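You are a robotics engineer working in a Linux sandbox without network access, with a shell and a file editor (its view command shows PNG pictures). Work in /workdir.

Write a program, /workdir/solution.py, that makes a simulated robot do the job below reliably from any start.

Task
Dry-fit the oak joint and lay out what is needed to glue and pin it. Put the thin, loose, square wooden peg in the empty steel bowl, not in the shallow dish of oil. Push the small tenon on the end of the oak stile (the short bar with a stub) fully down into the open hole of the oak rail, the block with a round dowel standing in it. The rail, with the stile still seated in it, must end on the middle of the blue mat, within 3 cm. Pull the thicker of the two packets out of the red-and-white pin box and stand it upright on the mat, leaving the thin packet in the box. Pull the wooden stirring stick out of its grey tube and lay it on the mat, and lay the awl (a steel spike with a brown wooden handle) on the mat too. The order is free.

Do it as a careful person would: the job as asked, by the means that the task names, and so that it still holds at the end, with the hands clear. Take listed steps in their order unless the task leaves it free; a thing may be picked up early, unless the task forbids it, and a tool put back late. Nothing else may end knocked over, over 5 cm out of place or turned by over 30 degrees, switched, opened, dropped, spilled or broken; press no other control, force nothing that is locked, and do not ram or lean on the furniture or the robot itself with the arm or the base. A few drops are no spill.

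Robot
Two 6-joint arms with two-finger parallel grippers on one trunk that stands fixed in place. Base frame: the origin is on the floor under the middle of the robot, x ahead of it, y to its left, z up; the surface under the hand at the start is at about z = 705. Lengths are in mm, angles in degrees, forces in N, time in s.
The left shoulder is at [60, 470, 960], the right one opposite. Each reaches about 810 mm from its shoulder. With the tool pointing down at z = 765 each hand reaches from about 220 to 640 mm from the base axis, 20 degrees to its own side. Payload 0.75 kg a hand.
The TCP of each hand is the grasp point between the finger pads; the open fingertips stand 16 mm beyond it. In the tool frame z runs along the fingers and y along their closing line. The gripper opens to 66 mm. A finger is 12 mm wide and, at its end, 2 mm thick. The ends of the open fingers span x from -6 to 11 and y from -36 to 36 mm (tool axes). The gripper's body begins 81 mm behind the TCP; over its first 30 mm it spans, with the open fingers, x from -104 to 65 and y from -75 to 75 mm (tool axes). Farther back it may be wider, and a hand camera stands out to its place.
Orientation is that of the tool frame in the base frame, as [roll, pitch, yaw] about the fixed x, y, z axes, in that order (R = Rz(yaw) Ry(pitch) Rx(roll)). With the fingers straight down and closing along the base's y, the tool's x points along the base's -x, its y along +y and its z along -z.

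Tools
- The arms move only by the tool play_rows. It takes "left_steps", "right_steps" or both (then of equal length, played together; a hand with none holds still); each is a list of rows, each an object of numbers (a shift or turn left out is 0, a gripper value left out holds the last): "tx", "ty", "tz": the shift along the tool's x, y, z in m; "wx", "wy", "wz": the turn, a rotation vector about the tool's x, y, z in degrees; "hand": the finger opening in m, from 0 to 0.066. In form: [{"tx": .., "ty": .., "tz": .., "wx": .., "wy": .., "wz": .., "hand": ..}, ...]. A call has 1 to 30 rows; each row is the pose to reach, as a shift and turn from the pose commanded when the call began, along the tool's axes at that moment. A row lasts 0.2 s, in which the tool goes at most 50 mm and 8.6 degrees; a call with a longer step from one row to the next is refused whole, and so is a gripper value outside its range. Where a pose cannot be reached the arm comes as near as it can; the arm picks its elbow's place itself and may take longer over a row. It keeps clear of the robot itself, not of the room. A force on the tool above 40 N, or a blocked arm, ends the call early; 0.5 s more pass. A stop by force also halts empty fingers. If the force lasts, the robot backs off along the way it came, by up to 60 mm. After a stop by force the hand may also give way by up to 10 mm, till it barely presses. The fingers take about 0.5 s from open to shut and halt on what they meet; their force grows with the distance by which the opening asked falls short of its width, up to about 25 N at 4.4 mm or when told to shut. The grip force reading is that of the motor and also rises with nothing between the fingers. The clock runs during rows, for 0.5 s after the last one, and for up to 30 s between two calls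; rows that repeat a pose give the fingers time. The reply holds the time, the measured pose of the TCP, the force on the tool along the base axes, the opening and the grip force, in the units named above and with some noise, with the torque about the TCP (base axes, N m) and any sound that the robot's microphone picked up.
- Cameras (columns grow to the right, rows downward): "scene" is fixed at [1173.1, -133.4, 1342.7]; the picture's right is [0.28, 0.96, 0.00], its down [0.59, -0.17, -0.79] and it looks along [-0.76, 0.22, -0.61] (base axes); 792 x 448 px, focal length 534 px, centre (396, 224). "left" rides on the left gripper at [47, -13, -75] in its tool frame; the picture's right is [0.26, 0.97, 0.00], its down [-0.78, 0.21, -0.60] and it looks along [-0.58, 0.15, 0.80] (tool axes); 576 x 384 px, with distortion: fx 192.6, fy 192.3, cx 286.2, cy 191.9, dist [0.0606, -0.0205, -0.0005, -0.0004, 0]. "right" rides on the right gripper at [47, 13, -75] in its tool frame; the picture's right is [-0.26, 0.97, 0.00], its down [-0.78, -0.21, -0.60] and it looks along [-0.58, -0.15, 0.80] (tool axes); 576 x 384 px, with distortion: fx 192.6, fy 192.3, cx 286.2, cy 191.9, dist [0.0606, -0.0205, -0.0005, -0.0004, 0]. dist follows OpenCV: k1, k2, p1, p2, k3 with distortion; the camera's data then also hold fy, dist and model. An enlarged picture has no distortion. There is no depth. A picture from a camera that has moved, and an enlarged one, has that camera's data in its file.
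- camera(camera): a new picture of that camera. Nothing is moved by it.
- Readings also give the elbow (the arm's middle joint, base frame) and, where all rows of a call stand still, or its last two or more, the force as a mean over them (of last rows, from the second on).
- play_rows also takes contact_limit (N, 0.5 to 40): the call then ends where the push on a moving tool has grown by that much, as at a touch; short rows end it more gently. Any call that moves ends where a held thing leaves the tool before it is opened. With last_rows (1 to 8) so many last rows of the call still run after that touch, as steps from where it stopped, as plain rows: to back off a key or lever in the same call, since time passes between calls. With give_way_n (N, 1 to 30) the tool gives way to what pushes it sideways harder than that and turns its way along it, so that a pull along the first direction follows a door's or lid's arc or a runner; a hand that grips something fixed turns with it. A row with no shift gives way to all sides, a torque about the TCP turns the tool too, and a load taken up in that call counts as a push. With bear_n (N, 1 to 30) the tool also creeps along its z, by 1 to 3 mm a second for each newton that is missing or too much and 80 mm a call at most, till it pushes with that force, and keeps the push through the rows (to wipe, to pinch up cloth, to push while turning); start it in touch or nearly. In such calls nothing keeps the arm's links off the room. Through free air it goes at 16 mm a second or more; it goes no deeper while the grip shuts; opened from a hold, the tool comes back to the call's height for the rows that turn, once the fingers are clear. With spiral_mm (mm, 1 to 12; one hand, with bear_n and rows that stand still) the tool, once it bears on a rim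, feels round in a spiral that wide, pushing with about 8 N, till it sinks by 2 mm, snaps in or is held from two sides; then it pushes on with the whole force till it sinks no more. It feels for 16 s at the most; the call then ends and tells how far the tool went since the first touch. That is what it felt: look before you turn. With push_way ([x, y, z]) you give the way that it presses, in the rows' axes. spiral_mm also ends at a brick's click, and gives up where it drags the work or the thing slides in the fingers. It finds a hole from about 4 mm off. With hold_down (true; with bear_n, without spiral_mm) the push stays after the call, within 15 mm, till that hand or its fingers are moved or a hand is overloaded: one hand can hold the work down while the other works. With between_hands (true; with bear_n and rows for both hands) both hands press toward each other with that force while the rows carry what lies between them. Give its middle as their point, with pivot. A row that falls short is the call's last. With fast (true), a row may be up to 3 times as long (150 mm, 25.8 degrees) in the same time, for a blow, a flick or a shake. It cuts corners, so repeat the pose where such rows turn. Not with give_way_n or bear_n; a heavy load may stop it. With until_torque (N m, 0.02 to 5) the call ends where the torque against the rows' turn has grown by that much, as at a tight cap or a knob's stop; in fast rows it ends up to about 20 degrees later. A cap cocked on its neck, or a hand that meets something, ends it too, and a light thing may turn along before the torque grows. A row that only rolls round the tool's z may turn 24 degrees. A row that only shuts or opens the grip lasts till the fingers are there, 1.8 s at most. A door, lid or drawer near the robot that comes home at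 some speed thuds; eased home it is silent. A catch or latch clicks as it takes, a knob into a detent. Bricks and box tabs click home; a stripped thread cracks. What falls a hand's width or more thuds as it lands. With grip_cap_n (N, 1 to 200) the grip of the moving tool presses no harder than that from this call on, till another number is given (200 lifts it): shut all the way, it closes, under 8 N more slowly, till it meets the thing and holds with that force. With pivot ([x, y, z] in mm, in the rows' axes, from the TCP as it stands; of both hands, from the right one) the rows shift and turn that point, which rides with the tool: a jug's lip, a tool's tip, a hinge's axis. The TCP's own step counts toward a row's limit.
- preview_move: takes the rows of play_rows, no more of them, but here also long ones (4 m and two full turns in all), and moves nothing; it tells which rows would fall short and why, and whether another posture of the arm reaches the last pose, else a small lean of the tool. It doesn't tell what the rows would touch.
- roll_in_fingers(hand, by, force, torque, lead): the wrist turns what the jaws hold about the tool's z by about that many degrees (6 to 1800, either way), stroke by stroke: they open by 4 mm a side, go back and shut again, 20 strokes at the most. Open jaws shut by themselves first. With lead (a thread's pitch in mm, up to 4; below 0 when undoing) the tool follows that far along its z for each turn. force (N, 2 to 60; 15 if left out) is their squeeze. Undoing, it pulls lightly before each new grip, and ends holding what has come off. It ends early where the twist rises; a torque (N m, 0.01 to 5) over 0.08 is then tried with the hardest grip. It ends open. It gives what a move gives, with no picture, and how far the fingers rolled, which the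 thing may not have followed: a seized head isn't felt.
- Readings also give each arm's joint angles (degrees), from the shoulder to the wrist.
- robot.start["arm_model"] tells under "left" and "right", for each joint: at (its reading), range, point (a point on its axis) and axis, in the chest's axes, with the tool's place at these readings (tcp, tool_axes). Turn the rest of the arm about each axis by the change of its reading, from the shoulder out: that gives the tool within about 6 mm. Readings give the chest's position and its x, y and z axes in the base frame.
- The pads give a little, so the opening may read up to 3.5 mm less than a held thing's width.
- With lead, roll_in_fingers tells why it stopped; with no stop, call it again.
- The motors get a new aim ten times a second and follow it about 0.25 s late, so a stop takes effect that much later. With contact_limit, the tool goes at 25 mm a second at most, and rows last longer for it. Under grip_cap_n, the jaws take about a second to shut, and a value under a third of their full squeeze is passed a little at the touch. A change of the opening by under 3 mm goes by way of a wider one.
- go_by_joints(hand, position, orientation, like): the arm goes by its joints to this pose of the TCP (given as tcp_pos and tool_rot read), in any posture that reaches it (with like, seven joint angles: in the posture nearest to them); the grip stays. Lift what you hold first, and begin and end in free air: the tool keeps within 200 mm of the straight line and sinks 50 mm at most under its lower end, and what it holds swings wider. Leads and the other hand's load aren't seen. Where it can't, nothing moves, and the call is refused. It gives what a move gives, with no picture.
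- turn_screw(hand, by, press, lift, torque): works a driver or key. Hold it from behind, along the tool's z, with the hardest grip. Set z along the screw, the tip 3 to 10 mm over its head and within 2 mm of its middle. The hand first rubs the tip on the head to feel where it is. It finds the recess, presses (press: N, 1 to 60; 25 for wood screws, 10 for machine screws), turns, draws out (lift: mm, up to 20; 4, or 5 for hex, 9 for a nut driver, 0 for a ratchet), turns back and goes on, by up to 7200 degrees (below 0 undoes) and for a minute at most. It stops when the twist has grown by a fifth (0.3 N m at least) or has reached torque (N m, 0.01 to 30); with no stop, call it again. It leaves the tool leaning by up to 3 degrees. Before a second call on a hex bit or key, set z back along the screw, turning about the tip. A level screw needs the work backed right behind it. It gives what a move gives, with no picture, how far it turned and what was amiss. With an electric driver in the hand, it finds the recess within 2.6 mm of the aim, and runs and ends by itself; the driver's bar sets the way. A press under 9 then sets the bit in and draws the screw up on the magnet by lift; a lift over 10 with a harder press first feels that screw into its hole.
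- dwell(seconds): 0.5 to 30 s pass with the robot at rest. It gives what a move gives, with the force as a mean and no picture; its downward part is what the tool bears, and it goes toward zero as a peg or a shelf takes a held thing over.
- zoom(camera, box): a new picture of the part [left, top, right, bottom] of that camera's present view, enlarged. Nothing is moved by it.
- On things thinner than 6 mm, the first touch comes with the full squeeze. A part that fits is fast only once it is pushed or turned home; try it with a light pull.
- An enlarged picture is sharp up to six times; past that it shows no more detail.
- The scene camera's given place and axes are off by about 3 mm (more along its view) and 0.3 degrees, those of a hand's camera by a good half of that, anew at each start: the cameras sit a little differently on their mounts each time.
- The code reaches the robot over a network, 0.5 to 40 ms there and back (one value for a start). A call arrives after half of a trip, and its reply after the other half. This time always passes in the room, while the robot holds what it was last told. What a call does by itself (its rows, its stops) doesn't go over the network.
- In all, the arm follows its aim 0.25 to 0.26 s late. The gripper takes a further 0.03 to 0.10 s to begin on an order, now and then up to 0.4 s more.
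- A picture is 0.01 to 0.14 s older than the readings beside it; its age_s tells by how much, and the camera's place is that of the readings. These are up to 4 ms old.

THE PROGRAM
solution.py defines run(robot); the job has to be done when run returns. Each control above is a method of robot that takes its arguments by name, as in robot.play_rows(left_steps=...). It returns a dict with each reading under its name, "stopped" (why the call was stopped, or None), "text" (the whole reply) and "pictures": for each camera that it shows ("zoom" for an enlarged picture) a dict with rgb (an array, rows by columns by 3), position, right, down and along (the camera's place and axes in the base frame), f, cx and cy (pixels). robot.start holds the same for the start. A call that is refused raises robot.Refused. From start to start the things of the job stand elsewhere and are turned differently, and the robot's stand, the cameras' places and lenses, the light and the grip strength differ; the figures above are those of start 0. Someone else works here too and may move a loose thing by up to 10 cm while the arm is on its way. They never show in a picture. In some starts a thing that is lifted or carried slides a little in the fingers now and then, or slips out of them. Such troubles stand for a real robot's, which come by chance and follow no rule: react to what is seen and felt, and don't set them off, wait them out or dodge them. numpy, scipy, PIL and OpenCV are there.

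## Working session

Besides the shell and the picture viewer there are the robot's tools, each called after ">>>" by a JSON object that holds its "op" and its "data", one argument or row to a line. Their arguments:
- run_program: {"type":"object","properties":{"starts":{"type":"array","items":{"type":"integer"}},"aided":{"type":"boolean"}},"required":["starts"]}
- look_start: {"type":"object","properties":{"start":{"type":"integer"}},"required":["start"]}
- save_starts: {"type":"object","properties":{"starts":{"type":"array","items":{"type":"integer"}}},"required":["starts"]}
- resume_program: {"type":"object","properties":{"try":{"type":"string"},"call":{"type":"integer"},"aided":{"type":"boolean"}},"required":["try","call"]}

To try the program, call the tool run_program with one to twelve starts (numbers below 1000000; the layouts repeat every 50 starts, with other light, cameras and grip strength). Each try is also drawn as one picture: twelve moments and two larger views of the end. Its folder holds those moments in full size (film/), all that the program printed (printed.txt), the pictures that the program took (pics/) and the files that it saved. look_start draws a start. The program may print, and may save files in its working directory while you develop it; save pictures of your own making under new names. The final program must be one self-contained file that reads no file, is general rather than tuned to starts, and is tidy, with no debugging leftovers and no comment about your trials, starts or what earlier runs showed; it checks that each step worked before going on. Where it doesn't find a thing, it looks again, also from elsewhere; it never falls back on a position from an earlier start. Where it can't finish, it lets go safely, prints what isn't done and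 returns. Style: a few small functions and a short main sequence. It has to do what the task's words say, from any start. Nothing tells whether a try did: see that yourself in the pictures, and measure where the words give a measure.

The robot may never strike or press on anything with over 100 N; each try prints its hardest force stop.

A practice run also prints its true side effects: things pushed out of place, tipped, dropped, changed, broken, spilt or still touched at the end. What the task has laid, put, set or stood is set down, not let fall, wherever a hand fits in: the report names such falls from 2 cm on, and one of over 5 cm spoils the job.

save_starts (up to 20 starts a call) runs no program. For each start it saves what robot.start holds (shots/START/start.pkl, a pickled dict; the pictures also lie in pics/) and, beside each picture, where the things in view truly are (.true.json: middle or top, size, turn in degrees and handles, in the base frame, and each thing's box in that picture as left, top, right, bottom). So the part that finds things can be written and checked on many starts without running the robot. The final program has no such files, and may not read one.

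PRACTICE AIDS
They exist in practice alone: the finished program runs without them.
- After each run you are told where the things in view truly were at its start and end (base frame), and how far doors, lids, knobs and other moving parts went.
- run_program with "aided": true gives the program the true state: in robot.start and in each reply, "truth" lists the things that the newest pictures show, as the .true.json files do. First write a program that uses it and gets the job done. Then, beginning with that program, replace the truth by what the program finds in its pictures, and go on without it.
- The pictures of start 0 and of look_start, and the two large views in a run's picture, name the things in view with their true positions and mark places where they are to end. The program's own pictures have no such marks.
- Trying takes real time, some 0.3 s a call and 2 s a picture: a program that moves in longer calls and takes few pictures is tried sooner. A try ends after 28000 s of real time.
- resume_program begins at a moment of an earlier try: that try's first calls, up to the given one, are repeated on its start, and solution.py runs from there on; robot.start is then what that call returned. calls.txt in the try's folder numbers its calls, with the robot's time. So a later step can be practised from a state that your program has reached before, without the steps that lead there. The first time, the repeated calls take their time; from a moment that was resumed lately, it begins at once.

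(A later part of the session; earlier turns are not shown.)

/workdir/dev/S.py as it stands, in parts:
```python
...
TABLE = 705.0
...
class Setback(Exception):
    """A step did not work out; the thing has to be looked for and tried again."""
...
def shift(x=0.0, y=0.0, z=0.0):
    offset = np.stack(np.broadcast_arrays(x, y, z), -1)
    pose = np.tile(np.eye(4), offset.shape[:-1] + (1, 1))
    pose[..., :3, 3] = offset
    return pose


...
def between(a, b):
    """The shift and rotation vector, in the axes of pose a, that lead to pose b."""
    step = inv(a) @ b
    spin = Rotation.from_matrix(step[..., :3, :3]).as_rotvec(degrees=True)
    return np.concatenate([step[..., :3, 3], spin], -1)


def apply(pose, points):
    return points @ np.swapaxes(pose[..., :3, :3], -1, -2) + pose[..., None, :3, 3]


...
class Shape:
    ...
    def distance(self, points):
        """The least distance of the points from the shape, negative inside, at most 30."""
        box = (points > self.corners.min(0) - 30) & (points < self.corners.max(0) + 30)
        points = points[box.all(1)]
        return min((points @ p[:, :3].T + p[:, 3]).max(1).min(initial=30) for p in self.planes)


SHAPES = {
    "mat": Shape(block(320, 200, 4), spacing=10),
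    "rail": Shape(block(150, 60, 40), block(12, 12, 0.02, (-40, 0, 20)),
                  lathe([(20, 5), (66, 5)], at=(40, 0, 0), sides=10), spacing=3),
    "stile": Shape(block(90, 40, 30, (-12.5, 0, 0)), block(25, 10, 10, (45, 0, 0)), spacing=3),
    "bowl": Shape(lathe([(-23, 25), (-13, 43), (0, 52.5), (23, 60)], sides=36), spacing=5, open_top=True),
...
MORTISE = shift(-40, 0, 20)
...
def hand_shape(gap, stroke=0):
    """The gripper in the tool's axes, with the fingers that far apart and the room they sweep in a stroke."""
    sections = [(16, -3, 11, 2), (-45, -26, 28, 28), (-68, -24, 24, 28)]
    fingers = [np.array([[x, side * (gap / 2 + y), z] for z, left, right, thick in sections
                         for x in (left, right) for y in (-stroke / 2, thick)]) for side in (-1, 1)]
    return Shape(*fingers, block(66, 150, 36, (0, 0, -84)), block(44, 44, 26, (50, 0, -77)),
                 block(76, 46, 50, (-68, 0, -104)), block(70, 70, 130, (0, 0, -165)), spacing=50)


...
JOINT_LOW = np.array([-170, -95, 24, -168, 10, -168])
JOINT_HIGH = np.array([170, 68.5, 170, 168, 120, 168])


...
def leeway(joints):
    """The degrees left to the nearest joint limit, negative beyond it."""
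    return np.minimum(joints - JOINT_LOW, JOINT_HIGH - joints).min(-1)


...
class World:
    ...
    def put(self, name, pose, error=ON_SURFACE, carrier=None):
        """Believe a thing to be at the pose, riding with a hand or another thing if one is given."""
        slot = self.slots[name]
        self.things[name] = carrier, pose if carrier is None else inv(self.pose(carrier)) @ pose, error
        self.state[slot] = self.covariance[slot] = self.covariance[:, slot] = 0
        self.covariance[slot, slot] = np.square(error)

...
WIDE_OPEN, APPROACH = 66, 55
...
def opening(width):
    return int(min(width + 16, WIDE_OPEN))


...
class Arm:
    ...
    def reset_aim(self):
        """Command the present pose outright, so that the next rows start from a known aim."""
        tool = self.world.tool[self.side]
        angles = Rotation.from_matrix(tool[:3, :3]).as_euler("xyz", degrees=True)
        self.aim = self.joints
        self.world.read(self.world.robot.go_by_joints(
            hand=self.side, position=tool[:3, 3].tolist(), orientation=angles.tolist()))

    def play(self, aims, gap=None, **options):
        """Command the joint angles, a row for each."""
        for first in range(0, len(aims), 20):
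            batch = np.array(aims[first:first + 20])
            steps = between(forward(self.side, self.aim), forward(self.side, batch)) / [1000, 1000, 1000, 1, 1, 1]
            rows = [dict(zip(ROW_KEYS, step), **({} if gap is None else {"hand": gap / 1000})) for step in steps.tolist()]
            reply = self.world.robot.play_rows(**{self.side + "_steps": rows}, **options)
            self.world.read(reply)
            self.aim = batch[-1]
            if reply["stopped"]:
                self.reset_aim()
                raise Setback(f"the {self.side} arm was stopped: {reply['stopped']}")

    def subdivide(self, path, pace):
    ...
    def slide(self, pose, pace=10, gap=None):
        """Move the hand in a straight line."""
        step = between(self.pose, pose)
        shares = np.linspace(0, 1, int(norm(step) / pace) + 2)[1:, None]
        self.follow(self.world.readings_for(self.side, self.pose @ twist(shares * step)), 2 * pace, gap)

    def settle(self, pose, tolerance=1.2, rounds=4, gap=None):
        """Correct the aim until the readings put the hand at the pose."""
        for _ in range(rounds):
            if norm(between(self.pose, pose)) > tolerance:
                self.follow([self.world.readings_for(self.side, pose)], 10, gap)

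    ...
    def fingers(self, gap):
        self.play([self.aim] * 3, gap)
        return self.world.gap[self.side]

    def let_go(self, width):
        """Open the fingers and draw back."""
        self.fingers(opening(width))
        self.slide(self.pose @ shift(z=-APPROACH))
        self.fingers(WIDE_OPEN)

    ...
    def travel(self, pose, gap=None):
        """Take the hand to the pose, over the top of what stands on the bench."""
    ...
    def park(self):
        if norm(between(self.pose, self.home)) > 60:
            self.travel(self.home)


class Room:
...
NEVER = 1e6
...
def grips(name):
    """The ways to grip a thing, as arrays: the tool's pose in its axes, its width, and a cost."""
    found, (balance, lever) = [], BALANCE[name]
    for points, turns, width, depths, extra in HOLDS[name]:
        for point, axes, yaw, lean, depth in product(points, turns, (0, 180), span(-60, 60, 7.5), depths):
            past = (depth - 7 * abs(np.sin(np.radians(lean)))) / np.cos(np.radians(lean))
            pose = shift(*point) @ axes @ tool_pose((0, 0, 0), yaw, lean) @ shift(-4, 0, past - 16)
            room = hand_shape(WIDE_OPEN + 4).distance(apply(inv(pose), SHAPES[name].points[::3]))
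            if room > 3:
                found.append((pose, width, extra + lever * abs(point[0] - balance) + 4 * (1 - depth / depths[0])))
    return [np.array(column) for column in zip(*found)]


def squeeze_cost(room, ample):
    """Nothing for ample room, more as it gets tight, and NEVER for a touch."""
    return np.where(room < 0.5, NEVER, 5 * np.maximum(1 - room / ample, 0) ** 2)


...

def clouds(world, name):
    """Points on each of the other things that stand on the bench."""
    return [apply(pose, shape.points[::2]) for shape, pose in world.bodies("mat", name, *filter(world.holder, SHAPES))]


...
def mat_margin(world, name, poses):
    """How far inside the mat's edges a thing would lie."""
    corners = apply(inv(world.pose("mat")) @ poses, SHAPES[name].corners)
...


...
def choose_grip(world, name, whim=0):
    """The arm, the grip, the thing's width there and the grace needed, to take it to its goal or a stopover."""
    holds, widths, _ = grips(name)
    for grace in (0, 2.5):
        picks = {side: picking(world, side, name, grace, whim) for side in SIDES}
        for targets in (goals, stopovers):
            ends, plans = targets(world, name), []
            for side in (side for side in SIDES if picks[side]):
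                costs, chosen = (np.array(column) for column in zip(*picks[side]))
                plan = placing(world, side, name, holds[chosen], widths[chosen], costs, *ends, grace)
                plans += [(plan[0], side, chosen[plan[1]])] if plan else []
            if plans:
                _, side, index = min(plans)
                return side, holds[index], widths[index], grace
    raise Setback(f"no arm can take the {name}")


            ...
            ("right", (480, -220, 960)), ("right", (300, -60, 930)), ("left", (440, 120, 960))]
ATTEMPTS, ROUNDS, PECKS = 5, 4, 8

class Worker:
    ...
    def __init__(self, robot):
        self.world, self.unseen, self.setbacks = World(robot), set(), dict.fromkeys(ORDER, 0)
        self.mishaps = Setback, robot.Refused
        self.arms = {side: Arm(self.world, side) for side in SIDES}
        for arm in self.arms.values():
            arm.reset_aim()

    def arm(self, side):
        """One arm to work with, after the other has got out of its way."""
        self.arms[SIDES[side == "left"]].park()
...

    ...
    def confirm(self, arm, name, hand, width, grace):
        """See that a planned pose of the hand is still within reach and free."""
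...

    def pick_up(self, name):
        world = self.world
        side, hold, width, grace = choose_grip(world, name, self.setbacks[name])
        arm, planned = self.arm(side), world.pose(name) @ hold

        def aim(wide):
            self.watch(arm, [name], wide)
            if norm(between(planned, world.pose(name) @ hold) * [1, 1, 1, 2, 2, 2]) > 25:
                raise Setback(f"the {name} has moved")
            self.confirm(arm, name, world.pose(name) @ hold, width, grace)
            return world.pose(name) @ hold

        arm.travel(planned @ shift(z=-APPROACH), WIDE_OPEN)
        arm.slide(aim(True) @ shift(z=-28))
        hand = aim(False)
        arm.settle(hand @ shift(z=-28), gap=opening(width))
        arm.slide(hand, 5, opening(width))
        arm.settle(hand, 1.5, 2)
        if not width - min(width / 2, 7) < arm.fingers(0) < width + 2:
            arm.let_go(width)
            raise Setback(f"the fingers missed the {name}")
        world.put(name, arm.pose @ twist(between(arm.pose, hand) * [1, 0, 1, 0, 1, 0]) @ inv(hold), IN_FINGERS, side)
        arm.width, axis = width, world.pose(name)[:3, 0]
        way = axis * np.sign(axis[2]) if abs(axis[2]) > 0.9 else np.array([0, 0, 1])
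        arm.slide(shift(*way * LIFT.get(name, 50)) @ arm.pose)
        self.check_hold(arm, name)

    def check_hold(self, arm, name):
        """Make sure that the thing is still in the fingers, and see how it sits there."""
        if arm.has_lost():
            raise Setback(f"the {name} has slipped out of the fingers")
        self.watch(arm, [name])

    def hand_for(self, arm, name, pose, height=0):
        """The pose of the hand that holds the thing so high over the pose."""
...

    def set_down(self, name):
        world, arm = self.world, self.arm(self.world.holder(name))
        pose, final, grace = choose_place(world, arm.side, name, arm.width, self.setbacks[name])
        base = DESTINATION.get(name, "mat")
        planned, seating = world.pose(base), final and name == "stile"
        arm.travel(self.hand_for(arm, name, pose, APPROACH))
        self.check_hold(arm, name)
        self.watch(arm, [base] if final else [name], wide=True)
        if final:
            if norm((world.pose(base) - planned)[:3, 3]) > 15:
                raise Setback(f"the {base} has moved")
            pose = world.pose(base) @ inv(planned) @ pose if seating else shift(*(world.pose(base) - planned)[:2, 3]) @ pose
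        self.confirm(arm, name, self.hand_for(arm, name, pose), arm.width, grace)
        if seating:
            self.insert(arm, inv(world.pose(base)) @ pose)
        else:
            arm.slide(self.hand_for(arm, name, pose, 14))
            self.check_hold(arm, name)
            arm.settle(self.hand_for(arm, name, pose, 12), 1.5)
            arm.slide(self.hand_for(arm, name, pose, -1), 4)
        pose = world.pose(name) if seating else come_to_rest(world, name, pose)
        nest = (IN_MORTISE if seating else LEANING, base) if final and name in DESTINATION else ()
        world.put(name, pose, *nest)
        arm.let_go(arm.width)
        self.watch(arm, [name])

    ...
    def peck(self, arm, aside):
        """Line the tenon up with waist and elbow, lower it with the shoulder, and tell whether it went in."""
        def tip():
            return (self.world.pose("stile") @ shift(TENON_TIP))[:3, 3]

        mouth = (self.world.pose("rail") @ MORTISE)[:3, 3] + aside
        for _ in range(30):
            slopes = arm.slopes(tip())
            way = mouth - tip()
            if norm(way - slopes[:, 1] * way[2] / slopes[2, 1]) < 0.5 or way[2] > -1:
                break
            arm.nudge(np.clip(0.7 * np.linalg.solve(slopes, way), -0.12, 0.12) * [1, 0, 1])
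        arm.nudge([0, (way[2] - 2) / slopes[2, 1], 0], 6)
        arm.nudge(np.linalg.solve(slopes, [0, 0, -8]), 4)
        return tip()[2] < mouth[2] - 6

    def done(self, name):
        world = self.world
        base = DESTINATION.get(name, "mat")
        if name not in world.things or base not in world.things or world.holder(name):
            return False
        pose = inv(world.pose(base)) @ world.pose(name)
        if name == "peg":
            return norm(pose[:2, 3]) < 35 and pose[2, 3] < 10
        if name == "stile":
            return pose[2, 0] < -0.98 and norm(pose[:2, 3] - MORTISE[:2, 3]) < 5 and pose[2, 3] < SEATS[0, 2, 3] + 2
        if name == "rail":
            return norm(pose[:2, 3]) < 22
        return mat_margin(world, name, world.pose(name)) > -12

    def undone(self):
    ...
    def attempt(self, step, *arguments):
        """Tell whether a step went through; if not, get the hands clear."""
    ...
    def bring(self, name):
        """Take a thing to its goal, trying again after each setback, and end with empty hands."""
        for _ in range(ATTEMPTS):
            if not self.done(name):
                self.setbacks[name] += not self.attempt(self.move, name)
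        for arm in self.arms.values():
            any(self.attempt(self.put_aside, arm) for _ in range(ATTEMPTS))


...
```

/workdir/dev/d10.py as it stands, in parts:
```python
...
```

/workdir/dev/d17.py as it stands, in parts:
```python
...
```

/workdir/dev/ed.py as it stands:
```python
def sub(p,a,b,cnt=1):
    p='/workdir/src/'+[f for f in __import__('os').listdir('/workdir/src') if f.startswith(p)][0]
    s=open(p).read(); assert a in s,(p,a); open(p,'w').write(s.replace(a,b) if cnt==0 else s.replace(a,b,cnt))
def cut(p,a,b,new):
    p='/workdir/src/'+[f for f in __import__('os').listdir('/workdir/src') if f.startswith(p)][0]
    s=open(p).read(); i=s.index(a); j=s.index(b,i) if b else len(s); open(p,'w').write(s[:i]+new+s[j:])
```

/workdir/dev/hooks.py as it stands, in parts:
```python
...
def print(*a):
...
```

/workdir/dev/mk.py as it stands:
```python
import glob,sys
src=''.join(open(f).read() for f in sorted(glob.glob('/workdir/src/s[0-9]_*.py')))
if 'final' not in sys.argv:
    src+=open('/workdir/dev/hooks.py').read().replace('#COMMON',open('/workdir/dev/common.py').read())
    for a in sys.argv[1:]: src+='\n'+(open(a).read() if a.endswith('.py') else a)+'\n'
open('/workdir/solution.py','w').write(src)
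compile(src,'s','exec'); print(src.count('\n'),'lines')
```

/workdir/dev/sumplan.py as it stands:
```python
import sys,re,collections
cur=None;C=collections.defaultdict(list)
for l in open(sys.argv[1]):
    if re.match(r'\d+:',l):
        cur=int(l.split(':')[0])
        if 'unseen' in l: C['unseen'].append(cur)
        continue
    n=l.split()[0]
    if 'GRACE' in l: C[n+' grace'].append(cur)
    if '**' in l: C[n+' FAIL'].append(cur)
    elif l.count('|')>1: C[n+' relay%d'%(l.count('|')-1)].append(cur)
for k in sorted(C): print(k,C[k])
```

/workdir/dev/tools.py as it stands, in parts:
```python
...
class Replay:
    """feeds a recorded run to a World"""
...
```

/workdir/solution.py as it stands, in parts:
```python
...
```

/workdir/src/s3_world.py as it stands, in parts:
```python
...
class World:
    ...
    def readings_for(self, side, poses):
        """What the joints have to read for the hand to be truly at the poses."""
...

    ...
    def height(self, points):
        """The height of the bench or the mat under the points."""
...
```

```bash
cd /workdir/dev; export OMP_NUM_THREADS=1 OPENBLAS_NUM_THREADS=1; cat > d18.py <<'E'
from tools import *
import re,collections,sys
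C=collections.Counter(); ex={}
for run in sys.argv[1:]:
    R=Replay(run)
    for n,k,kw,r in R.log:
        for l in r['text'].split('\n'):
            if not re.match(r'(left_|right_|time|chest)',l):
                key=re.sub(r'-?\d+\.?\d*','#',l)[:200]; C[key]+=1; ex.setdefault(key,(run,n,l,[a for a in r if not a.startswith(('left','right'))]))
for k,c in C.most_common(): print(c,ex[k])
for j in R.start['arm_model']['right']['joints'] if 'joints' in R.start['arm_model']['right'] else [R.start['arm_model']['right']]: print(j)
E
python3 d18.py 012_start0 012_start2 012_start5 012_start18 | cut -c1-420
```

```text
1359 ('012_start0', 4, "right joints allow a turn about the tool's z of: [170.0, -170.0]", ['stopped', 'text', 'time', 'chest position', 'chest axes', 'truth', 'pictures'])
1060 ('012_start2', 367, 'stops so far: 1, the hardest at 40 N', ['stopped', 'text', 'time', 'chest position', 'chest axes', 'stops so far', 'stopped in row 4 (right hand)', 'truth', 'pictures'])
770 ('012_start0', 5, '2.19 times; it has an f, cx and cy of its own', ['stopped', 'text', '2.19 times; it has an f, cx and cy of its own', 'truth', 'pictures'])
261 ('012_start0', 3, "left joints allow a turn about the tool's z of: [170.0, -170.0]", ['stopped', 'text', 'time', 'chest position', 'chest axes', 'truth', 'pictures'])
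121 ('012_start0', 10, 'taken', ['stopped', 'text', 'taken', 'truth', 'pictures'])
7 ('012_start18', 335, 'right hand out of reach, approached as far as the arm can: row 1 (row 1: joint 2 at its end (1 is at the shoulder); short by 5.0 mm and 0.0 degrees)', ['stopped', 'text', 'time', 'chest position', 'chest axes', 'stops so far', 'truth', 'pictures'])
4 ('012_start2', 367, 'stopped in row 4 (right hand): the force on the tool passed its limit at 40 N (the readings are from after the stop); the commanded pose is now the measured one', ['stopped', 'text', 'time', 'chest position', 'chest axes', 'stops so far', 'stopped in row 4 (right hand)', 'truth', 'pictures'])
2 ('012_start5', 189, 'stopped in row 1 (left hand): the force on the tool passed its limit at 40 N (the readings are from after the stop); the commanded pose is now the measured one', ['stopped', 'text', 'time', 'chest position', 'chest axes', 'stops so far', 'stopped in row 1 (left hand)', 'truth', 'pictures'])
1 ('012_start5', 356, 'stopped in row 1 (right hand): the held thing left the tool; the commanded pose is now the measured one', ['stopped', 'text', 'time', 'chest position', 'chest axes', 'stops so far', 'stopped in row 1 (right hand)', 'truth', 'pictures'])
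1 ('012_start18', 505, 'stopped in row 17 (left hand): the held thing left the tool; the commanded pose is now the measured one', ['stopped', 'text', 'time', 'chest position', 'chest axes', 'stops so far', 'stopped in row 17 (left hand)', 'truth', 'pictures'])
{'at': [51.6, 14.87, 0.0, 76.71, -0.12, 89.19, 51.47], 'range': [[-175.0, 175.0], [-104.0, 70.0], [0.0, 0.0], [2.0, 178.0], [-175.0, 175.0], [-105.0, 126.0], [-175.0, 175.0]], 'point': [[60.0, -470.0, -48.1], [60.0, -470.0, 0.0], [60.0, -470.0, 0.0], [143.6, -364.5, 274.7], [267.7, -207.9, 269.2], [329.8, -129.5, 266.4], [329.1, -130.8, 161.7]], 'axis': [[0.0, 0.0, 1.0], [-0.7837, 0.6211, 0.0], [0.0, 0.0, 0.0], [-0.7
```

```bash
cd /workdir/dev; export OMP_NUM_THREADS=1 OPENBLAS_NUM_THREADS=1; cat > p4.py <<'E'
from ed import *
# aims stay within the shoulder's range, and are taken anew if a row fell short
sub('s1','JOINT_HIGH = np.array([170, 68.5, 170, 168, 120, 168])','JOINT_HIGH = np.array([170, 68.5, 170, 168, 120, 168])\nJOINT_STOP = np.array([174, 69.9, 177, 174, 125, 174])')
sub('s4','''            batch = np.array(aims[first:first + 20])
''','''            batch = np.clip(aims[first:first + 20], -JOINT_STOP, JOINT_STOP)
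''')
sub('s4','''            if reply["stopped"]:
                self.reset_aim()
                raise Setback(f"the {self.side} arm was stopped: {reply['stopped']}")
''','''            if reply["stopped"] or "out of reach" in reply["text"]:
                self.reset_aim()
            if reply["stopped"]:
                raise Setback(f"the {self.side} arm was stopped: {reply['stopped']}")
''')
sub('s4','''            self.travel(self.home)
''','''            self.travel(self.home)
            self.reset_aim()
''')
# soft margins
cut('s5','def squeeze_cost','def clouds','''def squeeze_cost(room, ample, grace=0):
    """Nothing for ample room, more as it gets tight, and NEVER for a touch deeper than the grace."""
    return np.where(room + grace < 0.5, NEVER, 5 * np.maximum(1 - room / ample, 0) ** 2 + 4 * np.maximum(-room, 0))


def posture_cost(world, side, poses, width, grace=0):
    """How awkward the tool poses are for an arm; NEVER if out of reach or too near the bench or the robot."""
    joints = world.readings_for(side, poses)
    room = leeway(joints)
    cost = np.where(room + grace < 2, NEVER, 20 / (np.maximum(room, 0) + 2) + 6 * np.maximum(-room, 0))
    cost += 6 * (1 + poses[..., 2, 2]) + (joints[..., 3] / 90) ** 2 + (joints[..., 5] / 120) ** 2
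    shape, chosen = hand_shape(opening(width)), cost < NEVER
    points = np.vstack([shape.corners, shape.edge[::3]])
    x, z = (poses[chosen][:, axis] @ np.c_[points, np.ones(len(points))].T for axis in (0, 2))
    cost[chosen] += squeeze_cost(np.maximum(x - 170, abs(z - 813) - 20).min(1) - 12, 20, 2 * grace)
    cost[chosen] += squeeze_cost(z[:, points[:, 2] < 0].min(1) - TABLE - 10, 15, 2 * grace)
    cost[chosen] += squeeze_cost(z.min(1) - world.height(poses[chosen][:, :3, 3]), 1, grace)
    return cost


def crowding(clouds, pose, width, grace=0):
    """How tight it is for the hand among the point clouds, on its way in and as the fingers close."""
    poses, shape = inv(pose @ shift(z=np.array([0, -20, -APPROACH]))), hand_shape(opening(width), opening(width) - width)
    near = [cloud for cloud in clouds if norm(cloud[::20] - pose[:3, 3], axis=1).min() < 260]
    return sum(squeeze_cost(shape.distance(apply(poses, cloud).reshape(-1, 3)), 10, grace) for cloud in near)


''')
sub('s5','for grace in (0, 2.5):','for grace in (0, 2, 4):')
sub('s5','shift(-4, 0, past - 16)','shift(-4, 0, past - 17)')
sub('s1','sections = [(16, -3, 11, 2)','sections = [(17, -3, 11, 2)')
# gripping
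cut('s6','''        arm.slide(hand, 5, opening(width))
''','''        world.put(name, arm.pose @ twist''','''        self.grasp(arm, name, hand, width)
''')
sub('s6','''    def check_hold(self''','''    def grasp(self, arm, name, hand, width):
        """Shut the fingers on a thing, a little higher up if they catch something beside it too."""
        for rise in (0, 2.5, 5):
            arm.slide(shift(z=rise) @ hand, 5, opening(width))
            arm.settle(shift(z=rise) @ hand, 1.5, 2)
            if norm(between(arm.pose, hand)[:3]) > 10:
                break
            gap = arm.fingers(0)
            if width - min(width / 2, 7) < gap < width + 0.8:
                return
            arm.fingers(opening(width))
            if gap < width:
                break
        arm.let_go(width)
        raise Setback(f"the fingers missed the {name}")

    def check_hold(self''')
# the goal follows its base
sub('s6','''        planned, seating = world.pose(base), final and name == "stile"
''','''        seating, planned = final and name == "stile", world.pose(base)
''')
cut('s6','''            if norm((world.pose(base) - planned)[:3, 3]) > 15:''','''        self.confirm(arm, name, self.hand_for(arm, name, pose), arm''','''            moved = world.pose(base) @ inv(planned) if seating else shift(*(world.pose(base) - planned)[:2, 3])
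            if norm((moved @ pose - pose)[:3, 3]) > 15:
                raise Setback(f"the {base} has moved")
            pose = moved @ pose
''')
sub('s6','''        mouth = (self.world.pose("rail") @ MORTISE)[:3, 3] + aside
''','''        mouth = (self.world.pose("rail") @ MORTISE)[:3, 3] + aside
        if norm(mouth - tip()) > 20:
            raise Setback("the tenon isn't over the mortise")
''')
sub('s6','return tip()[2] < mouth[2] - 6','return tip()[2] < mouth[2] - 4.5')
sub('s6','''        return mat_margin(world, name, world.pose(name)) > -12
''','''        lowest = apply(pose, SHAPES[name].corners)[:, 2].min()
        return mat_margin(world, name, world.pose(name)) > -12 and lowest < 8 and (name != "packet" or pose[2, 2] > 0.98)
''')
cut('s6','''        for _ in range(ATTEMPTS):
            if not self.done(name):''','''        for arm in self.arms.values():
            any(''','''        limit = self.setbacks[name] + ATTEMPTS
        for _ in range(2 * ATTEMPTS):
            if not self.done(name) and self.setbacks[name] < limit:
                self.setbacks[name] += not self.attempt(self.move, name)
''')
sub('s6','ATTEMPTS, ROUNDS, PECKS = 5, 4, 8','ATTEMPTS, ROUNDS, PECKS = 4, 3, 8')
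E
python3 p4.py; python3 d17.py | tail -1; cat t_plan.py | head -50; python3 d10.py 012_start0 012_start18 2>&1 | tail
```

```text
[0, 0, 19]
from tools import *
import sys
def lean(T): return f'lean {np.degrees(np.arccos(-T[2,2])):.0f}>{np.degrees(np.arctan2(T[1,2],T[0,2])):.0f}'
def setup(s):
    w=World(Fake(s)); T=start_truth(s)
    if 'box' not in T: T['box']=shift(10,260,35.5)@T['mat']@turn('z',90)
    for n in T: w.put(n,T[n])
    P=BENCH_POINTS; w.bare=(P[:,0]>T['mat'][0,3]-322)&(w.height(P)==TABLE)
    for side in SIDES: w.joints[side]=backward(side,Arm(w,side).home)
    return w
if __name__=='__main__':
  for s in map(int,sys.argv[1:]):
    w=setup(s); t=time.time(); out=f'{s}: rail x {w.pose("rail")[0,3] if "rail" in w.things else 0}'
    for n in ORDER:
        if n not in w.things or DESTINATION.get(n,'mat') not in w.things: out+=f' {n} unseen'; continue
        out+=f'\n   {n}'
        for k in range(3):
            try:
                side,hold,width,gr=choose_grip(w,n); H=w.pose(n)@hold
                w.joints[side]=w.readings_for(side,H); w.put(n,w.pose(n),IN_FINGERS,side)
                pose,final,g2=choose_place(w,side,n,width)
                out+=f' | {"GRACE " if gr or g2>1 else ""}{side[0]} {lean(H)} {hold[:3,3].round()} -> {pose[:2,3].round()} y{heading(pose):.0f} {lean(pose@hold)}'
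                w.put(n,pose@(inv(turn("x",np.degrees(np.arctan2(pose[2,1],pose[2,2])))) if n=='awl' else np.eye(4))); w.joints[side]=backward(side,Arm(w,side).home)
                if final: break
            except Setback as e: out+=f' **{e}**'; break
    print(out,f'{time.time()-t:.0f}s',flush=True)
  again [-1.  -0.6  0. ]
  rail -90.0 90.0
   scene 882 [0.71, 0.73] [0.97, 0.95]
   scene 1050 [0.72, 0.76] [0.97, 0.96]
   scene 806 [0.71, 0.73] [0.58, 0.58]
   scene 884 [0.69, 0.73] [0.97, 0.96]
   right 193 [0.6, 0.62] [0.95, 0.93]
   right 395 [0.59, 0.69] [0.75, 0.64]
   left 193 [0.62, 0.7] [0.86, 0.82]
   left 395 [0.73, 0.77] [0.75, 0.78]
```

```bash
cd /workdir/dev; export OMP_NUM_THREADS=1 OPENBLAS_NUM_THREADS=1; python3 mk.py; (nice python3 t_plan.py $(seq 0 39) > /tmp/plan.txt 2>&1 &)
```

```text
1535 lines
```

>>> {"op": "run_program", "data": {
  "starts": [0,2,18,15,10,13],
  "aided": true
}}

```text
start 0: the program ran to its end; ended at 669 s after 371 calls; force stops 0; side effects: none; picture: runs/014_start0/film.png
truly, at the start (base frame, mm): square oak peg middle [278.0, -131.0, 750.0], turned -86.0 degrees; steel parts dish middle [355.0, 65.0, 728.0], turned 18.0 degrees; tenoned oak stile middle [322.0, -230.0, 720.0], turned -90.0 degrees; rail mortise top [289.0, -142.0, 717.0], turned -90.0 degrees; dowelled oak rail middle [289.0, -102.0, 725.0], turned -90.0 degrees; top side of the mat top [580.0, -160.0, 709.0], turned -90.0 degrees; thick pin packet middle [578.0, 114.0, 752.0], turned -90.0 degrees; stirring stick middle [435.0, 240.0, 808.0], turned -90.0 degrees; marking awl middle [711.0, 263.0, 725.0], turned -164.0 degrees; stick holder middle [420.0, 240.0, 760.0], turned -90.0 degrees; tight dowel middle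 [289.0, -62.0, 761.0], slid to 0.0 (shut 0.0, open 20.0); thin pin packet middle [610.0, 75.0, 763.0], turned -90.0 degrees; panel pin box middle [590.0, 100.0, 742.0], turned -90.0 degrees; non-slip mat middle [580.0, -160.0, 707.0], turned -90.0 degrees
truly, at the end (base frame, mm): square oak peg middle [354.0, 65.0, 717.0], turned -176.0 degrees; steel parts dish middle [355.0, 65.0, 728.0], turned 18.0 degrees; tenoned oak stile middle [545.0, -157.0, 781.0], turned -180.0 degrees; rail mortise top [544.0, -158.0, 721.0], turned -180.0 degrees; dowelled oak rail middle [584.0, -158.0, 729.0], turned -180.0 degrees; thick pin packet middle [541.0, -60.0, 752.0], turned -135.0 degrees; stirring stick middle [578.0, -280.0, 712.0], turned -75.0 degrees; marking awl middle [563.0, -234.0, 728.0], turned -73.0 degrees; stick holder middle [421.0, 240.0, 760.0], turned -90.0 degrees
truly, parts that move: tight dowel slides from 0 (shut) to 20 (open) mm: 0 at the start, 0 to 0 on the way, 0 at the end; abrasives drawer slides from 0 (shut) to 380 (open) mm: 0 at the start, 0 to 0 on the way, 0 at the end; tapes drawer slides from 0 (shut) to 380 (open) mm: 0 at the start, 0 to 0 on the way, 0 at the end; sander switch turns from -12 (shut) to 12 (open) degrees: -12 at the start, -12 to -12 on the way, -12 at the end; moisture meter key slides from 0 (shut) to 2 (open) mm: -0 at the start, -0 to -0 on the way, -0 at the end
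calls 371 sim 669.1 cpu 333

start 2: the program ran to its end; ended at 620 s after 344 calls; force stops 0; side effects: none; picture: runs/014_start2/film.png
truly, at the start (base frame, mm): square oak peg middle [315.0, -55.0, 750.0], turned -86.0 degrees; steel parts dish middle [458.0, 92.0, 728.0], turned 105.0 degrees; tenoned oak stile middle [372.0, -230.0, 720.0], turned -90.0 degrees; rail mortise top [326.0, -66.0, 717.0], turned -90.0 degrees; dowelled oak rail middle [326.0, -26.0, 725.0], turned -90.0 degrees; top side of the mat top [630.0, -160.0, 709.0], turned -90.0 degrees; thick pin packet middle [628.0, 114.0, 752.0], turned -90.0 degrees; stirring stick middle [485.0, 240.0, 808.0], turned -90.0 degrees; marking awl middle [704.0, 357.0, 725.0], turned 70.0 degrees; stick holder middle [470.0, 240.0, 760.0], turned -90.0 degrees; tight dowel middle [326.0, 14.0, 761.0], slid to 0.0 (shut 0.0, open 20.0); panel pin box middle [640.0, 100.0, 742.0], turned -90.0 degrees; thin pin packet middle [660.0, 75.0, 763.0], turned -90.0 degrees
truly, at the end (base frame, mm): square oak peg middle [459.0, 91.0, 717.0], turned -135.0 degrees; steel parts dish middle [459.0, 91.0, 728.0], turned 105.0 degrees; tenoned oak stile middle [606.0, -189.0, 781.0], turned 135.0 degrees; dowelled oak rail middle [634.0, -160.0, 729.0], turned -135.0 degrees; top side of the mat top [631.0, -160.0, 709.0], turned -90.0 degrees; thick pin packet middle [591.0, -60.0, 752.0], turned -135.0 degrees; stirring stick middle [633.0, -248.0, 712.0], turned -60.0 degrees; marking awl middle [663.0, -279.0, 729.0], turned 119.0 degrees; stick holder middle [470.0, 240.0, 760.0], turned -90.0 degrees
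truly, parts that move: tight dowel slides from 0 (shut) to 20 (open) mm: 0 at the start, 0 to 0 on the way, 0 at the end; abrasives drawer slides from 0 (shut) to 380 (open) mm: 0 at the start, 0 to 0 on the way, 0 at the end; marking drawer slides from 0 (shut) to 380 (open) mm: 0 at the start, 0 to 0 on the way, 0 at the end; tapes drawer slides from 0 (shut) to 380 (open) mm: 0 at the start, 0 to 0 on the way, 0 at the end; sander switch turns from -12 (shut) to 12 (open) degrees: -12 at the start, -12 to -12 on the way, -12 at the end; moisture meter key slides from 0 (shut) to 2 (open) mm: -0 at the start, -0 to -0 on the way, -0 at the end
calls 344 sim 620.3 cpu 295

start 18: the program ran to its end; ended at 790 s after 419 calls; force stops 4, the hardest at 40 N; side effects: none; picture: runs/014_start18/film.png
truly, at the start (base frame, mm): square oak peg middle [358.0, -32.0, 750.0], turned -86.0 degrees; steel parts dish middle [451.0, 170.0, 728.0], turned -44.0 degrees; tenoned oak stile middle [372.0, -180.0, 720.0], turned -90.0 degrees; rail mortise top [369.0, -43.0, 717.0], turned -90.0 degrees; dowelled oak rail middle [369.0, -3.0, 725.0], turned -90.0 degrees; top side of the mat top [630.0, -110.0, 709.0], turned -90.0 degrees; thick pin packet middle [628.0, 164.0, 752.0], turned -90.0 degrees; stirring stick middle [485.0, 290.0, 808.0], turned -90.0 degrees; marking awl middle [766.0, 348.0, 725.0], turned 180.0 degrees; tight dowel middle [369.0, 37.0, 761.0], slid to 0.0 (shut 0.0, open 20.0); stick holder middle [470.0, 290.0, 760.0], turned -90.0 degrees; thin pin packet middle [660.0, 125.0, 763.0], turned -90.0 degrees; panel pin box middle [640.0, 150.0, 742.0], turned -90.0 degrees; non-slip mat middle [630.0, -110.0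, 707.0], turned -90.0 degrees
truly, at the end (base frame, mm): square oak peg middle [451.0, 169.0, 717.0], turned -120.0 degrees; steel parts dish middle [451.0, 170.0, 728.0], turned -44.0 degrees; tenoned oak stile middle [605.0, -137.0, 781.0], turned 135.0 degrees; dowelled oak rail middle [634.0, -108.0, 729.0], turned -135.0 degrees; top side of the mat top [631.0, -110.0, 709.0], turned -90.0 degrees; thick pin packet middle [591.0, -51.0, 752.0], turned 120.0 degrees; stirring stick middle [630.0, 7.0, 712.0], turned 75.0 degrees; marking awl middle [613.0, -227.0, 728.0], turned -88.0 degrees; stick holder middle [471.0, 290.0, 760.0], turned -90.0 degrees
truly, parts that move: tight dowel slides from 0 (shut) to 20 (open) mm: 0 at the start, 0 to 0 on the way, 0 at the end; abrasives drawer slides from 0 (shut) to 380 (open) mm: 0 at the start, 0 to 0 on the way, 0 at the end; marking drawer slides from 0 (shut) to 380 (open) mm: 0 at the start, 0 to 0 on the way, 0 at the end; tapes drawer slides from 0 (shut) to 380 (open) mm: 0 at the start, 0 to 0 on the way, 0 at the end; sander switch turns from -12 (shut) to 12 (open) degrees: -12 at the start, -12 to -12 on the way, -12 at the end; moisture meter key slides from 0 (shut) to 2 (open) mm: -0 at the start, -0 to -0 on the way, -0 at the end
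calls 419 sim 789.5 cpu 374

start 15: the program ran to its end; ended at 730 s after 410 calls; force stops 0; side effects: none; picture: runs/014_start15/film.png
truly, at the start (base frame, mm): square oak peg middle [218.0, -44.0, 750.0], turned -86.0 degrees; steel parts dish middle [369.0, 165.0, 728.0], turned 85.0 degrees; tenoned oak stile middle [273.0, -180.0, 720.0], turned -90.0 degrees; rail mortise top [229.0, -55.0, 717.0], turned -90.0 degrees; dowelled oak rail middle [229.0, -15.0, 725.0], turned -90.0 degrees; top side of the mat top [530.0, -110.0, 709.0], turned -90.0 degrees; thick pin packet middle [528.0, 164.0, 752.0], turned -90.0 degrees; stirring stick middle [385.0, 290.0, 808.0], turned -90.0 degrees; marking awl middle [657.0, 220.0, 725.0], turned -162.0 degrees; tight dowel middle [229.0, 25.0, 761.0], slid to 0.0 (shut 0.0, open 20.0); stick holder middle [370.0, 290.0, 760.0], turned -90.0 degrees; thin pin packet middle [560.0, 125.0, 763.0], turned -90.0 degrees; panel pin box middle [540.0, 150.0, 742.0], turned -90.0 degrees; non-slip mat middle [530.0, -110.0, 707.0], turned -90.0 degrees
truly, at the end (base frame, mm): square oak peg middle [371.0, 163.0, 719.0], turned 90.0 degrees; steel parts dish middle [370.0, 165.0, 728.0], turned 84.0 degrees; tenoned oak stile middle [535.0, -65.0, 781.0], turned 0.0 degrees; rail mortise top [534.0, -66.0, 721.0], turned 90.0 degrees; dowelled oak rail middle [534.0, -106.0, 729.0], turned 90.0 degrees; top side of the mat top [531.0, -109.0, 709.0], turned -90.0 degrees; thick pin packet middle [491.0, 11.0, 752.0], turned -90.0 degrees; stirring stick middle [452.0, -148.0, 712.0], turned 0.0 degrees; marking awl middle [553.0, -239.0, 729.0], turned 90.0 degrees; stick holder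 middle [370.0, 290.0, 760.0], turned -90.0 degrees
truly, parts that move: tight dowel slides from 0 (shut) to 20 (open) mm: 0 at the start, 0 to 0 on the way, 0 at the end; sander switch turns from -12 (shut) to 12 (open) degrees: -12 at the start, -12 to -12 on the way, -12 at the end
calls 410 sim 730.2 cpu 352

start 10: the program ran to its end; ended at 703 s after 361 calls; force stops 0; side effects: none; picture: runs/014_start10/film.png
truly, at the start (base frame, mm): square oak peg middle [385.0, -87.0, 750.0], turned -86.0 degrees; steel parts dish middle [485.0, 149.0, 728.0], turned 18.0 degrees; tenoned oak stile middle [372.0, -180.0, 720.0], turned -90.0 degrees; rail mortise top [396.0, -98.0, 717.0], turned -90.0 degrees; dowelled oak rail middle [396.0, -58.0, 725.0], turned -90.0 degrees; top side of the mat top [630.0, -110.0, 709.0], turned -90.0 degrees; thick pin packet middle [628.0, 164.0, 752.0], turned -90.0 degrees; stirring stick middle [485.0, 290.0, 808.0], turned -90.0 degrees; marking awl middle [638.0, 365.0, 725.0], turned -52.0 degrees; stick holder middle [470.0, 290.0, 760.0], turned -90.0 degrees; tight dowel middle [396.0, -18.0, 761.0], slid to 0.0 (shut 0.0, open 20.0); panel pin box middle [640.0, 150.0, 742.0], turned -90.0 degrees; thin pin packet middle [660.0, 125.0, 763.0], turned -90.0 degrees; non-slip mat middle [630.0, -110.0, 707.0], turned -90.0 degrees; abrasives drawer middle [504.0, -213.0, 551.0], slid to 0.0 (shut 0.0, open 380.0)
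truly, at the end (base frame, mm): square oak peg middle [485.0, 149.0, 717.0], turned 45.0 degrees; steel parts dish middle [485.0, 149.0, 728.0], turned 18.0 degrees; tenoned oak stile middle [603.0, -138.0, 781.0], turned 135.0 degrees; rail mortise top [603.0, -136.0, 721.0], turned -135.0 degrees; dowelled oak rail middle [632.0, -108.0, 729.0], turned -135.0 degrees; top side of the mat top [631.0, -110.0, 709.0], turned -90.0 degrees; thick pin packet middle [591.0, -8.0, 752.0], turned -135.0 degrees; stirring stick middle [630.0, -200.0, 712.0], turned -60.0 degrees; marking awl middle [653.0, -243.0, 726.0], turned 114.0 degrees; stick holder middle [470.0, 290.0, 760.0], turned -90.0 degrees
truly, parts that move: tight dowel slides from 0 (shut) to 20 (open) mm: 0 at the start, 0 to 0 on the way, 0 at the end; abrasives drawer slides from 0 (shut) to 380 (open) mm: 0 at the start, 0 to 0 on the way, 0 at the end; sander switch turns from -12 (shut) to 12 (open) degrees: -12 at the start, -12 to -12 on the way, -12 at the end; tapes drawer slides from 0 (shut) to 380 (open) mm: 0 at the start, 0 to 0 on the way, 0 at the end; moisture meter key slides from 0 (shut) to 2 (open) mm: -0 at the start, -0 to -0 on the way, -0 at the end
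calls 361 sim 703.1 cpu 345

start 13: the program ran to its end; ended at 831 s after 469 calls; force stops 0; side effects: none; picture: runs/014_start13/film.png
truly, at the start (base frame, mm): square oak peg middle [361.0, -142.0, 750.0], turned -86.0 degrees; steel parts dish middle [346.0, 104.0, 728.0], turned 165.0 degrees; tenoned oak stile middle [322.0, -230.0, 720.0], turned -90.0 degrees; rail mortise top [372.0, -153.0, 717.0], turned -90.0 degrees; dowelled oak rail middle [372.0, -113.0, 725.0], turned -90.0 degrees; top side of the mat top [580.0, -160.0, 709.0], turned -90.0 degrees; thick pin packet middle [578.0, 114.0, 752.0], turned -90.0 degrees; stirring stick middle [435.0, 240.0, 808.0], turned -90.0 degrees; marking awl middle [508.0, 180.0, 725.0], turned 86.0 degrees; tight dowel middle [372.0, -73.0, 761.0], slid to 0.0 (shut 0.0, open 20.0); stick holder middle [420.0, 240.0, 760.0], turned -90.0 degrees; non-slip mat middle [580.0, -160.0, 707.0], turned -90.0 degrees; thin pin packet middle [610.0, 75.0, 763.0], turned -90.0 degrees; panel pin box middle [590.0, 100.0, 742.0], turned -90.0 degrees
truly, at the end (base frame, mm): square oak peg middle [346.0, 104.0, 717.0], turned -29.0 degrees; steel parts dish middle [346.0, 104.0, 728.0], turned 165.0 degrees; tenoned oak stile middle [545.0, -169.0, 781.0], turned 105.0 degrees; rail mortise top [545.0, -169.0, 721.0], turned -165.0 degrees; dowelled oak rail middle [583.0, -158.0, 729.0], turned -165.0 degrees; top side of the mat top [581.0, -160.0, 709.0], turned -90.0 degrees; thick pin packet middle [551.0, -59.0, 752.0], turned -120.0 degrees; stirring stick middle [581.0, -249.0, 712.0], turned -60.0 degrees; marking awl middle [603.0, -291.0, 729.0], turned 106.0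 degrees; stick holder middle [420.0, 240.0, 760.0], turned -90.0 degrees
truly, parts that move: tight dowel slides from 0 (shut) to 20 (open) mm: 0 at the start, 0 to 0 on the way, 0 at the end; moisture meter key slides from 0 (shut) to 2 (open) mm: -0 at the start, -0 to -0 on the way, -0 at the end; sander switch turns from -12 (shut) to 12 (open) degrees: -12 at the start, -12 to -12 on the way, -12 at the end; abrasives drawer slides from 0 (shut) to 380 (open) mm: 0 at the start, 0 to 0 on the way, 0 at the end; tapes drawer slides from 0 (shut) to 380 (open) mm: 0 at the start, 0 to 0 on the way, 0 at the end
calls 469 sim 831.4 cpu 414
```

```bash
cd /workdir/runs; for r in 014_start*; do echo "== $r"; grep -h "PRINT\|PECK\|fingers 0" $r/dbg.txt | cut -c1-130 | sed 's/fingers 0 -> /g/' | tr '\n' ' ' | tr -s ' '; echo; done; cd ../dev; python3 sumplan.py /tmp/plan.txt 2>&1 | tail -20; grep -c . /tmp/plan.txt; grep "\*\*" /tmp/plan.txt
```

```text
== 014_start0
[31 94s] g9.0 [68 158s] g59.6 [100 211s] g39.1 [131 254s] PECK True [153 292s] g29.2 [173 319s] PECK True [197 361s] g44.0 [232 423s] g15.0 [270 492s] g14.7 [307 557s] g36.2 [344 626s] g35.1 [371 669s] PRINT calls 371 sim 669.1 cpu 333 
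== 014_start10
[37 105s] g9.0 [76 173s] g9.0 [111 242s] g59.6 [146 296s] g39.5 [164 330s] PECK True [187 375s] g43.4 [223 440s] g15.1 [256 502s] g14.9 [282 550s] PRINT the awl isn't to be seen [298 588s] g33.4 [331 655s] g35.2 [361 703s] PRINT calls 361 sim 703.1 cpu 345 
== 014_start13
[40 126s] g8.7 [72 184s] g59.8 [74 187s] PRINT the right arm was stopped: stopped in row 6 (right hand): the held thing left the tool; the commanded pose is now [94 230s] g59.3 [131 286s] g39.2 [132 288s] PRINT the stile has slipped out of the fingers [155 324s] g39.0 [201 380s] PECK False [231 408s] PECK True [254 452s] g39.3 [274 482s] PECK True [300 526s] g43.6 [336 586s] g15.1 [371 652s] g14.9 [406 716s] g35.0 [440 785s] g34.7 [469 831s] PRINT calls 469 sim 831.4 cpu 414 
== 014_start15
[33 99s] g8.5 [70 170s] g8.7 [98 216s] PRINT the stile has moved [113 244s] g38.9 [152 294s] PECK True [176 336s] g29.2 [205 377s] PECK True [228 419s] g43.7 [262 481s] g14.7 [301 547s] g14.9 [339 612s] g35.1 [381 684s] g33.5 [410 730s] PRINT calls 410 sim 730.2 cpu 352 
== 014_start18
[33 85s] g9.1 [70 158s] g59.7 [105 213s] g39.2 [137 258s] PECK True [165 308s] g43.7 [167 311s] PRINT the left arm was stopped: stopped in row 9 (left hand): the held thing left the tool; the commanded pose is now t [188 346s] g43.6 [204 370s] PRINT the left arm was stopped: stopped in row 1 (left hand): the force on the tool passed its limit at 40 N (the readi [207 375s] PRINT the left arm was stopped: stopped in row 6 (left hand): the force on the tool passed its limit at 40 N (the readi [210 378s] PRINT the left arm was stopped: stopped in row 2 (left hand): the force on the tool passed its limit at 40 N (the readi [213 382s] PRINT the left arm was stopped: stopped in row 2 (left hand): the force on the tool passed its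 limit at 40 N (the readi [232 422s] PRINT the stick isn't to be seen [245 455s] PRINT the stick has moved [257 490s] g15.0 [289 552s] g15.7 [327 626s] g34.6 [365 695s] g43.6 [367 698s] PRINT the right arm was stopped: stopped in row 9 (right hand): the held thing left the tool; the commanded pose is now [387 733s] g43.7 [419 790s] PRINT calls 419 sim 789.5 cpu 374 
== 014_start2
[32 83s] g8.7 [68 147s] g59.8 [101 200s] g39.2 [128 243s] PECK False [145 262s] PECK True [169 310s] g43.6 [206 370s] g15.0 [246 437s] g15.0 [280 499s] g34.7 [316 568s] g34.5 [344 620s] PRINT calls 344 sim 620.3 cpu 295 
awl grace [18]
awl relay1 [0, 1, 2, 3, 4, 5, 6, 7, 8, 9, 10, 11, 12, 13, 14, 15, 16, 17, 18, 19, 20, 21, 22, 23, 24, 25, 26, 27, 28, 29, 30, 31, 32, 33, 34, 35, 36, 37, 38, 39]
peg relay1 [10, 16, 21, 32, 33, 35]
stick relay1 [0, 1, 2, 3, 4, 5, 6, 7, 8, 9, 10, 11, 12, 13, 14, 15, 16, 17, 18, 19, 20, 21, 22, 23, 24, 25, 26, 27, 28, 29, 30, 31, 32, 33, 34, 35, 36, 37, 38, 39]
stile relay1 [8, 15, 17, 30, 39]
280
```

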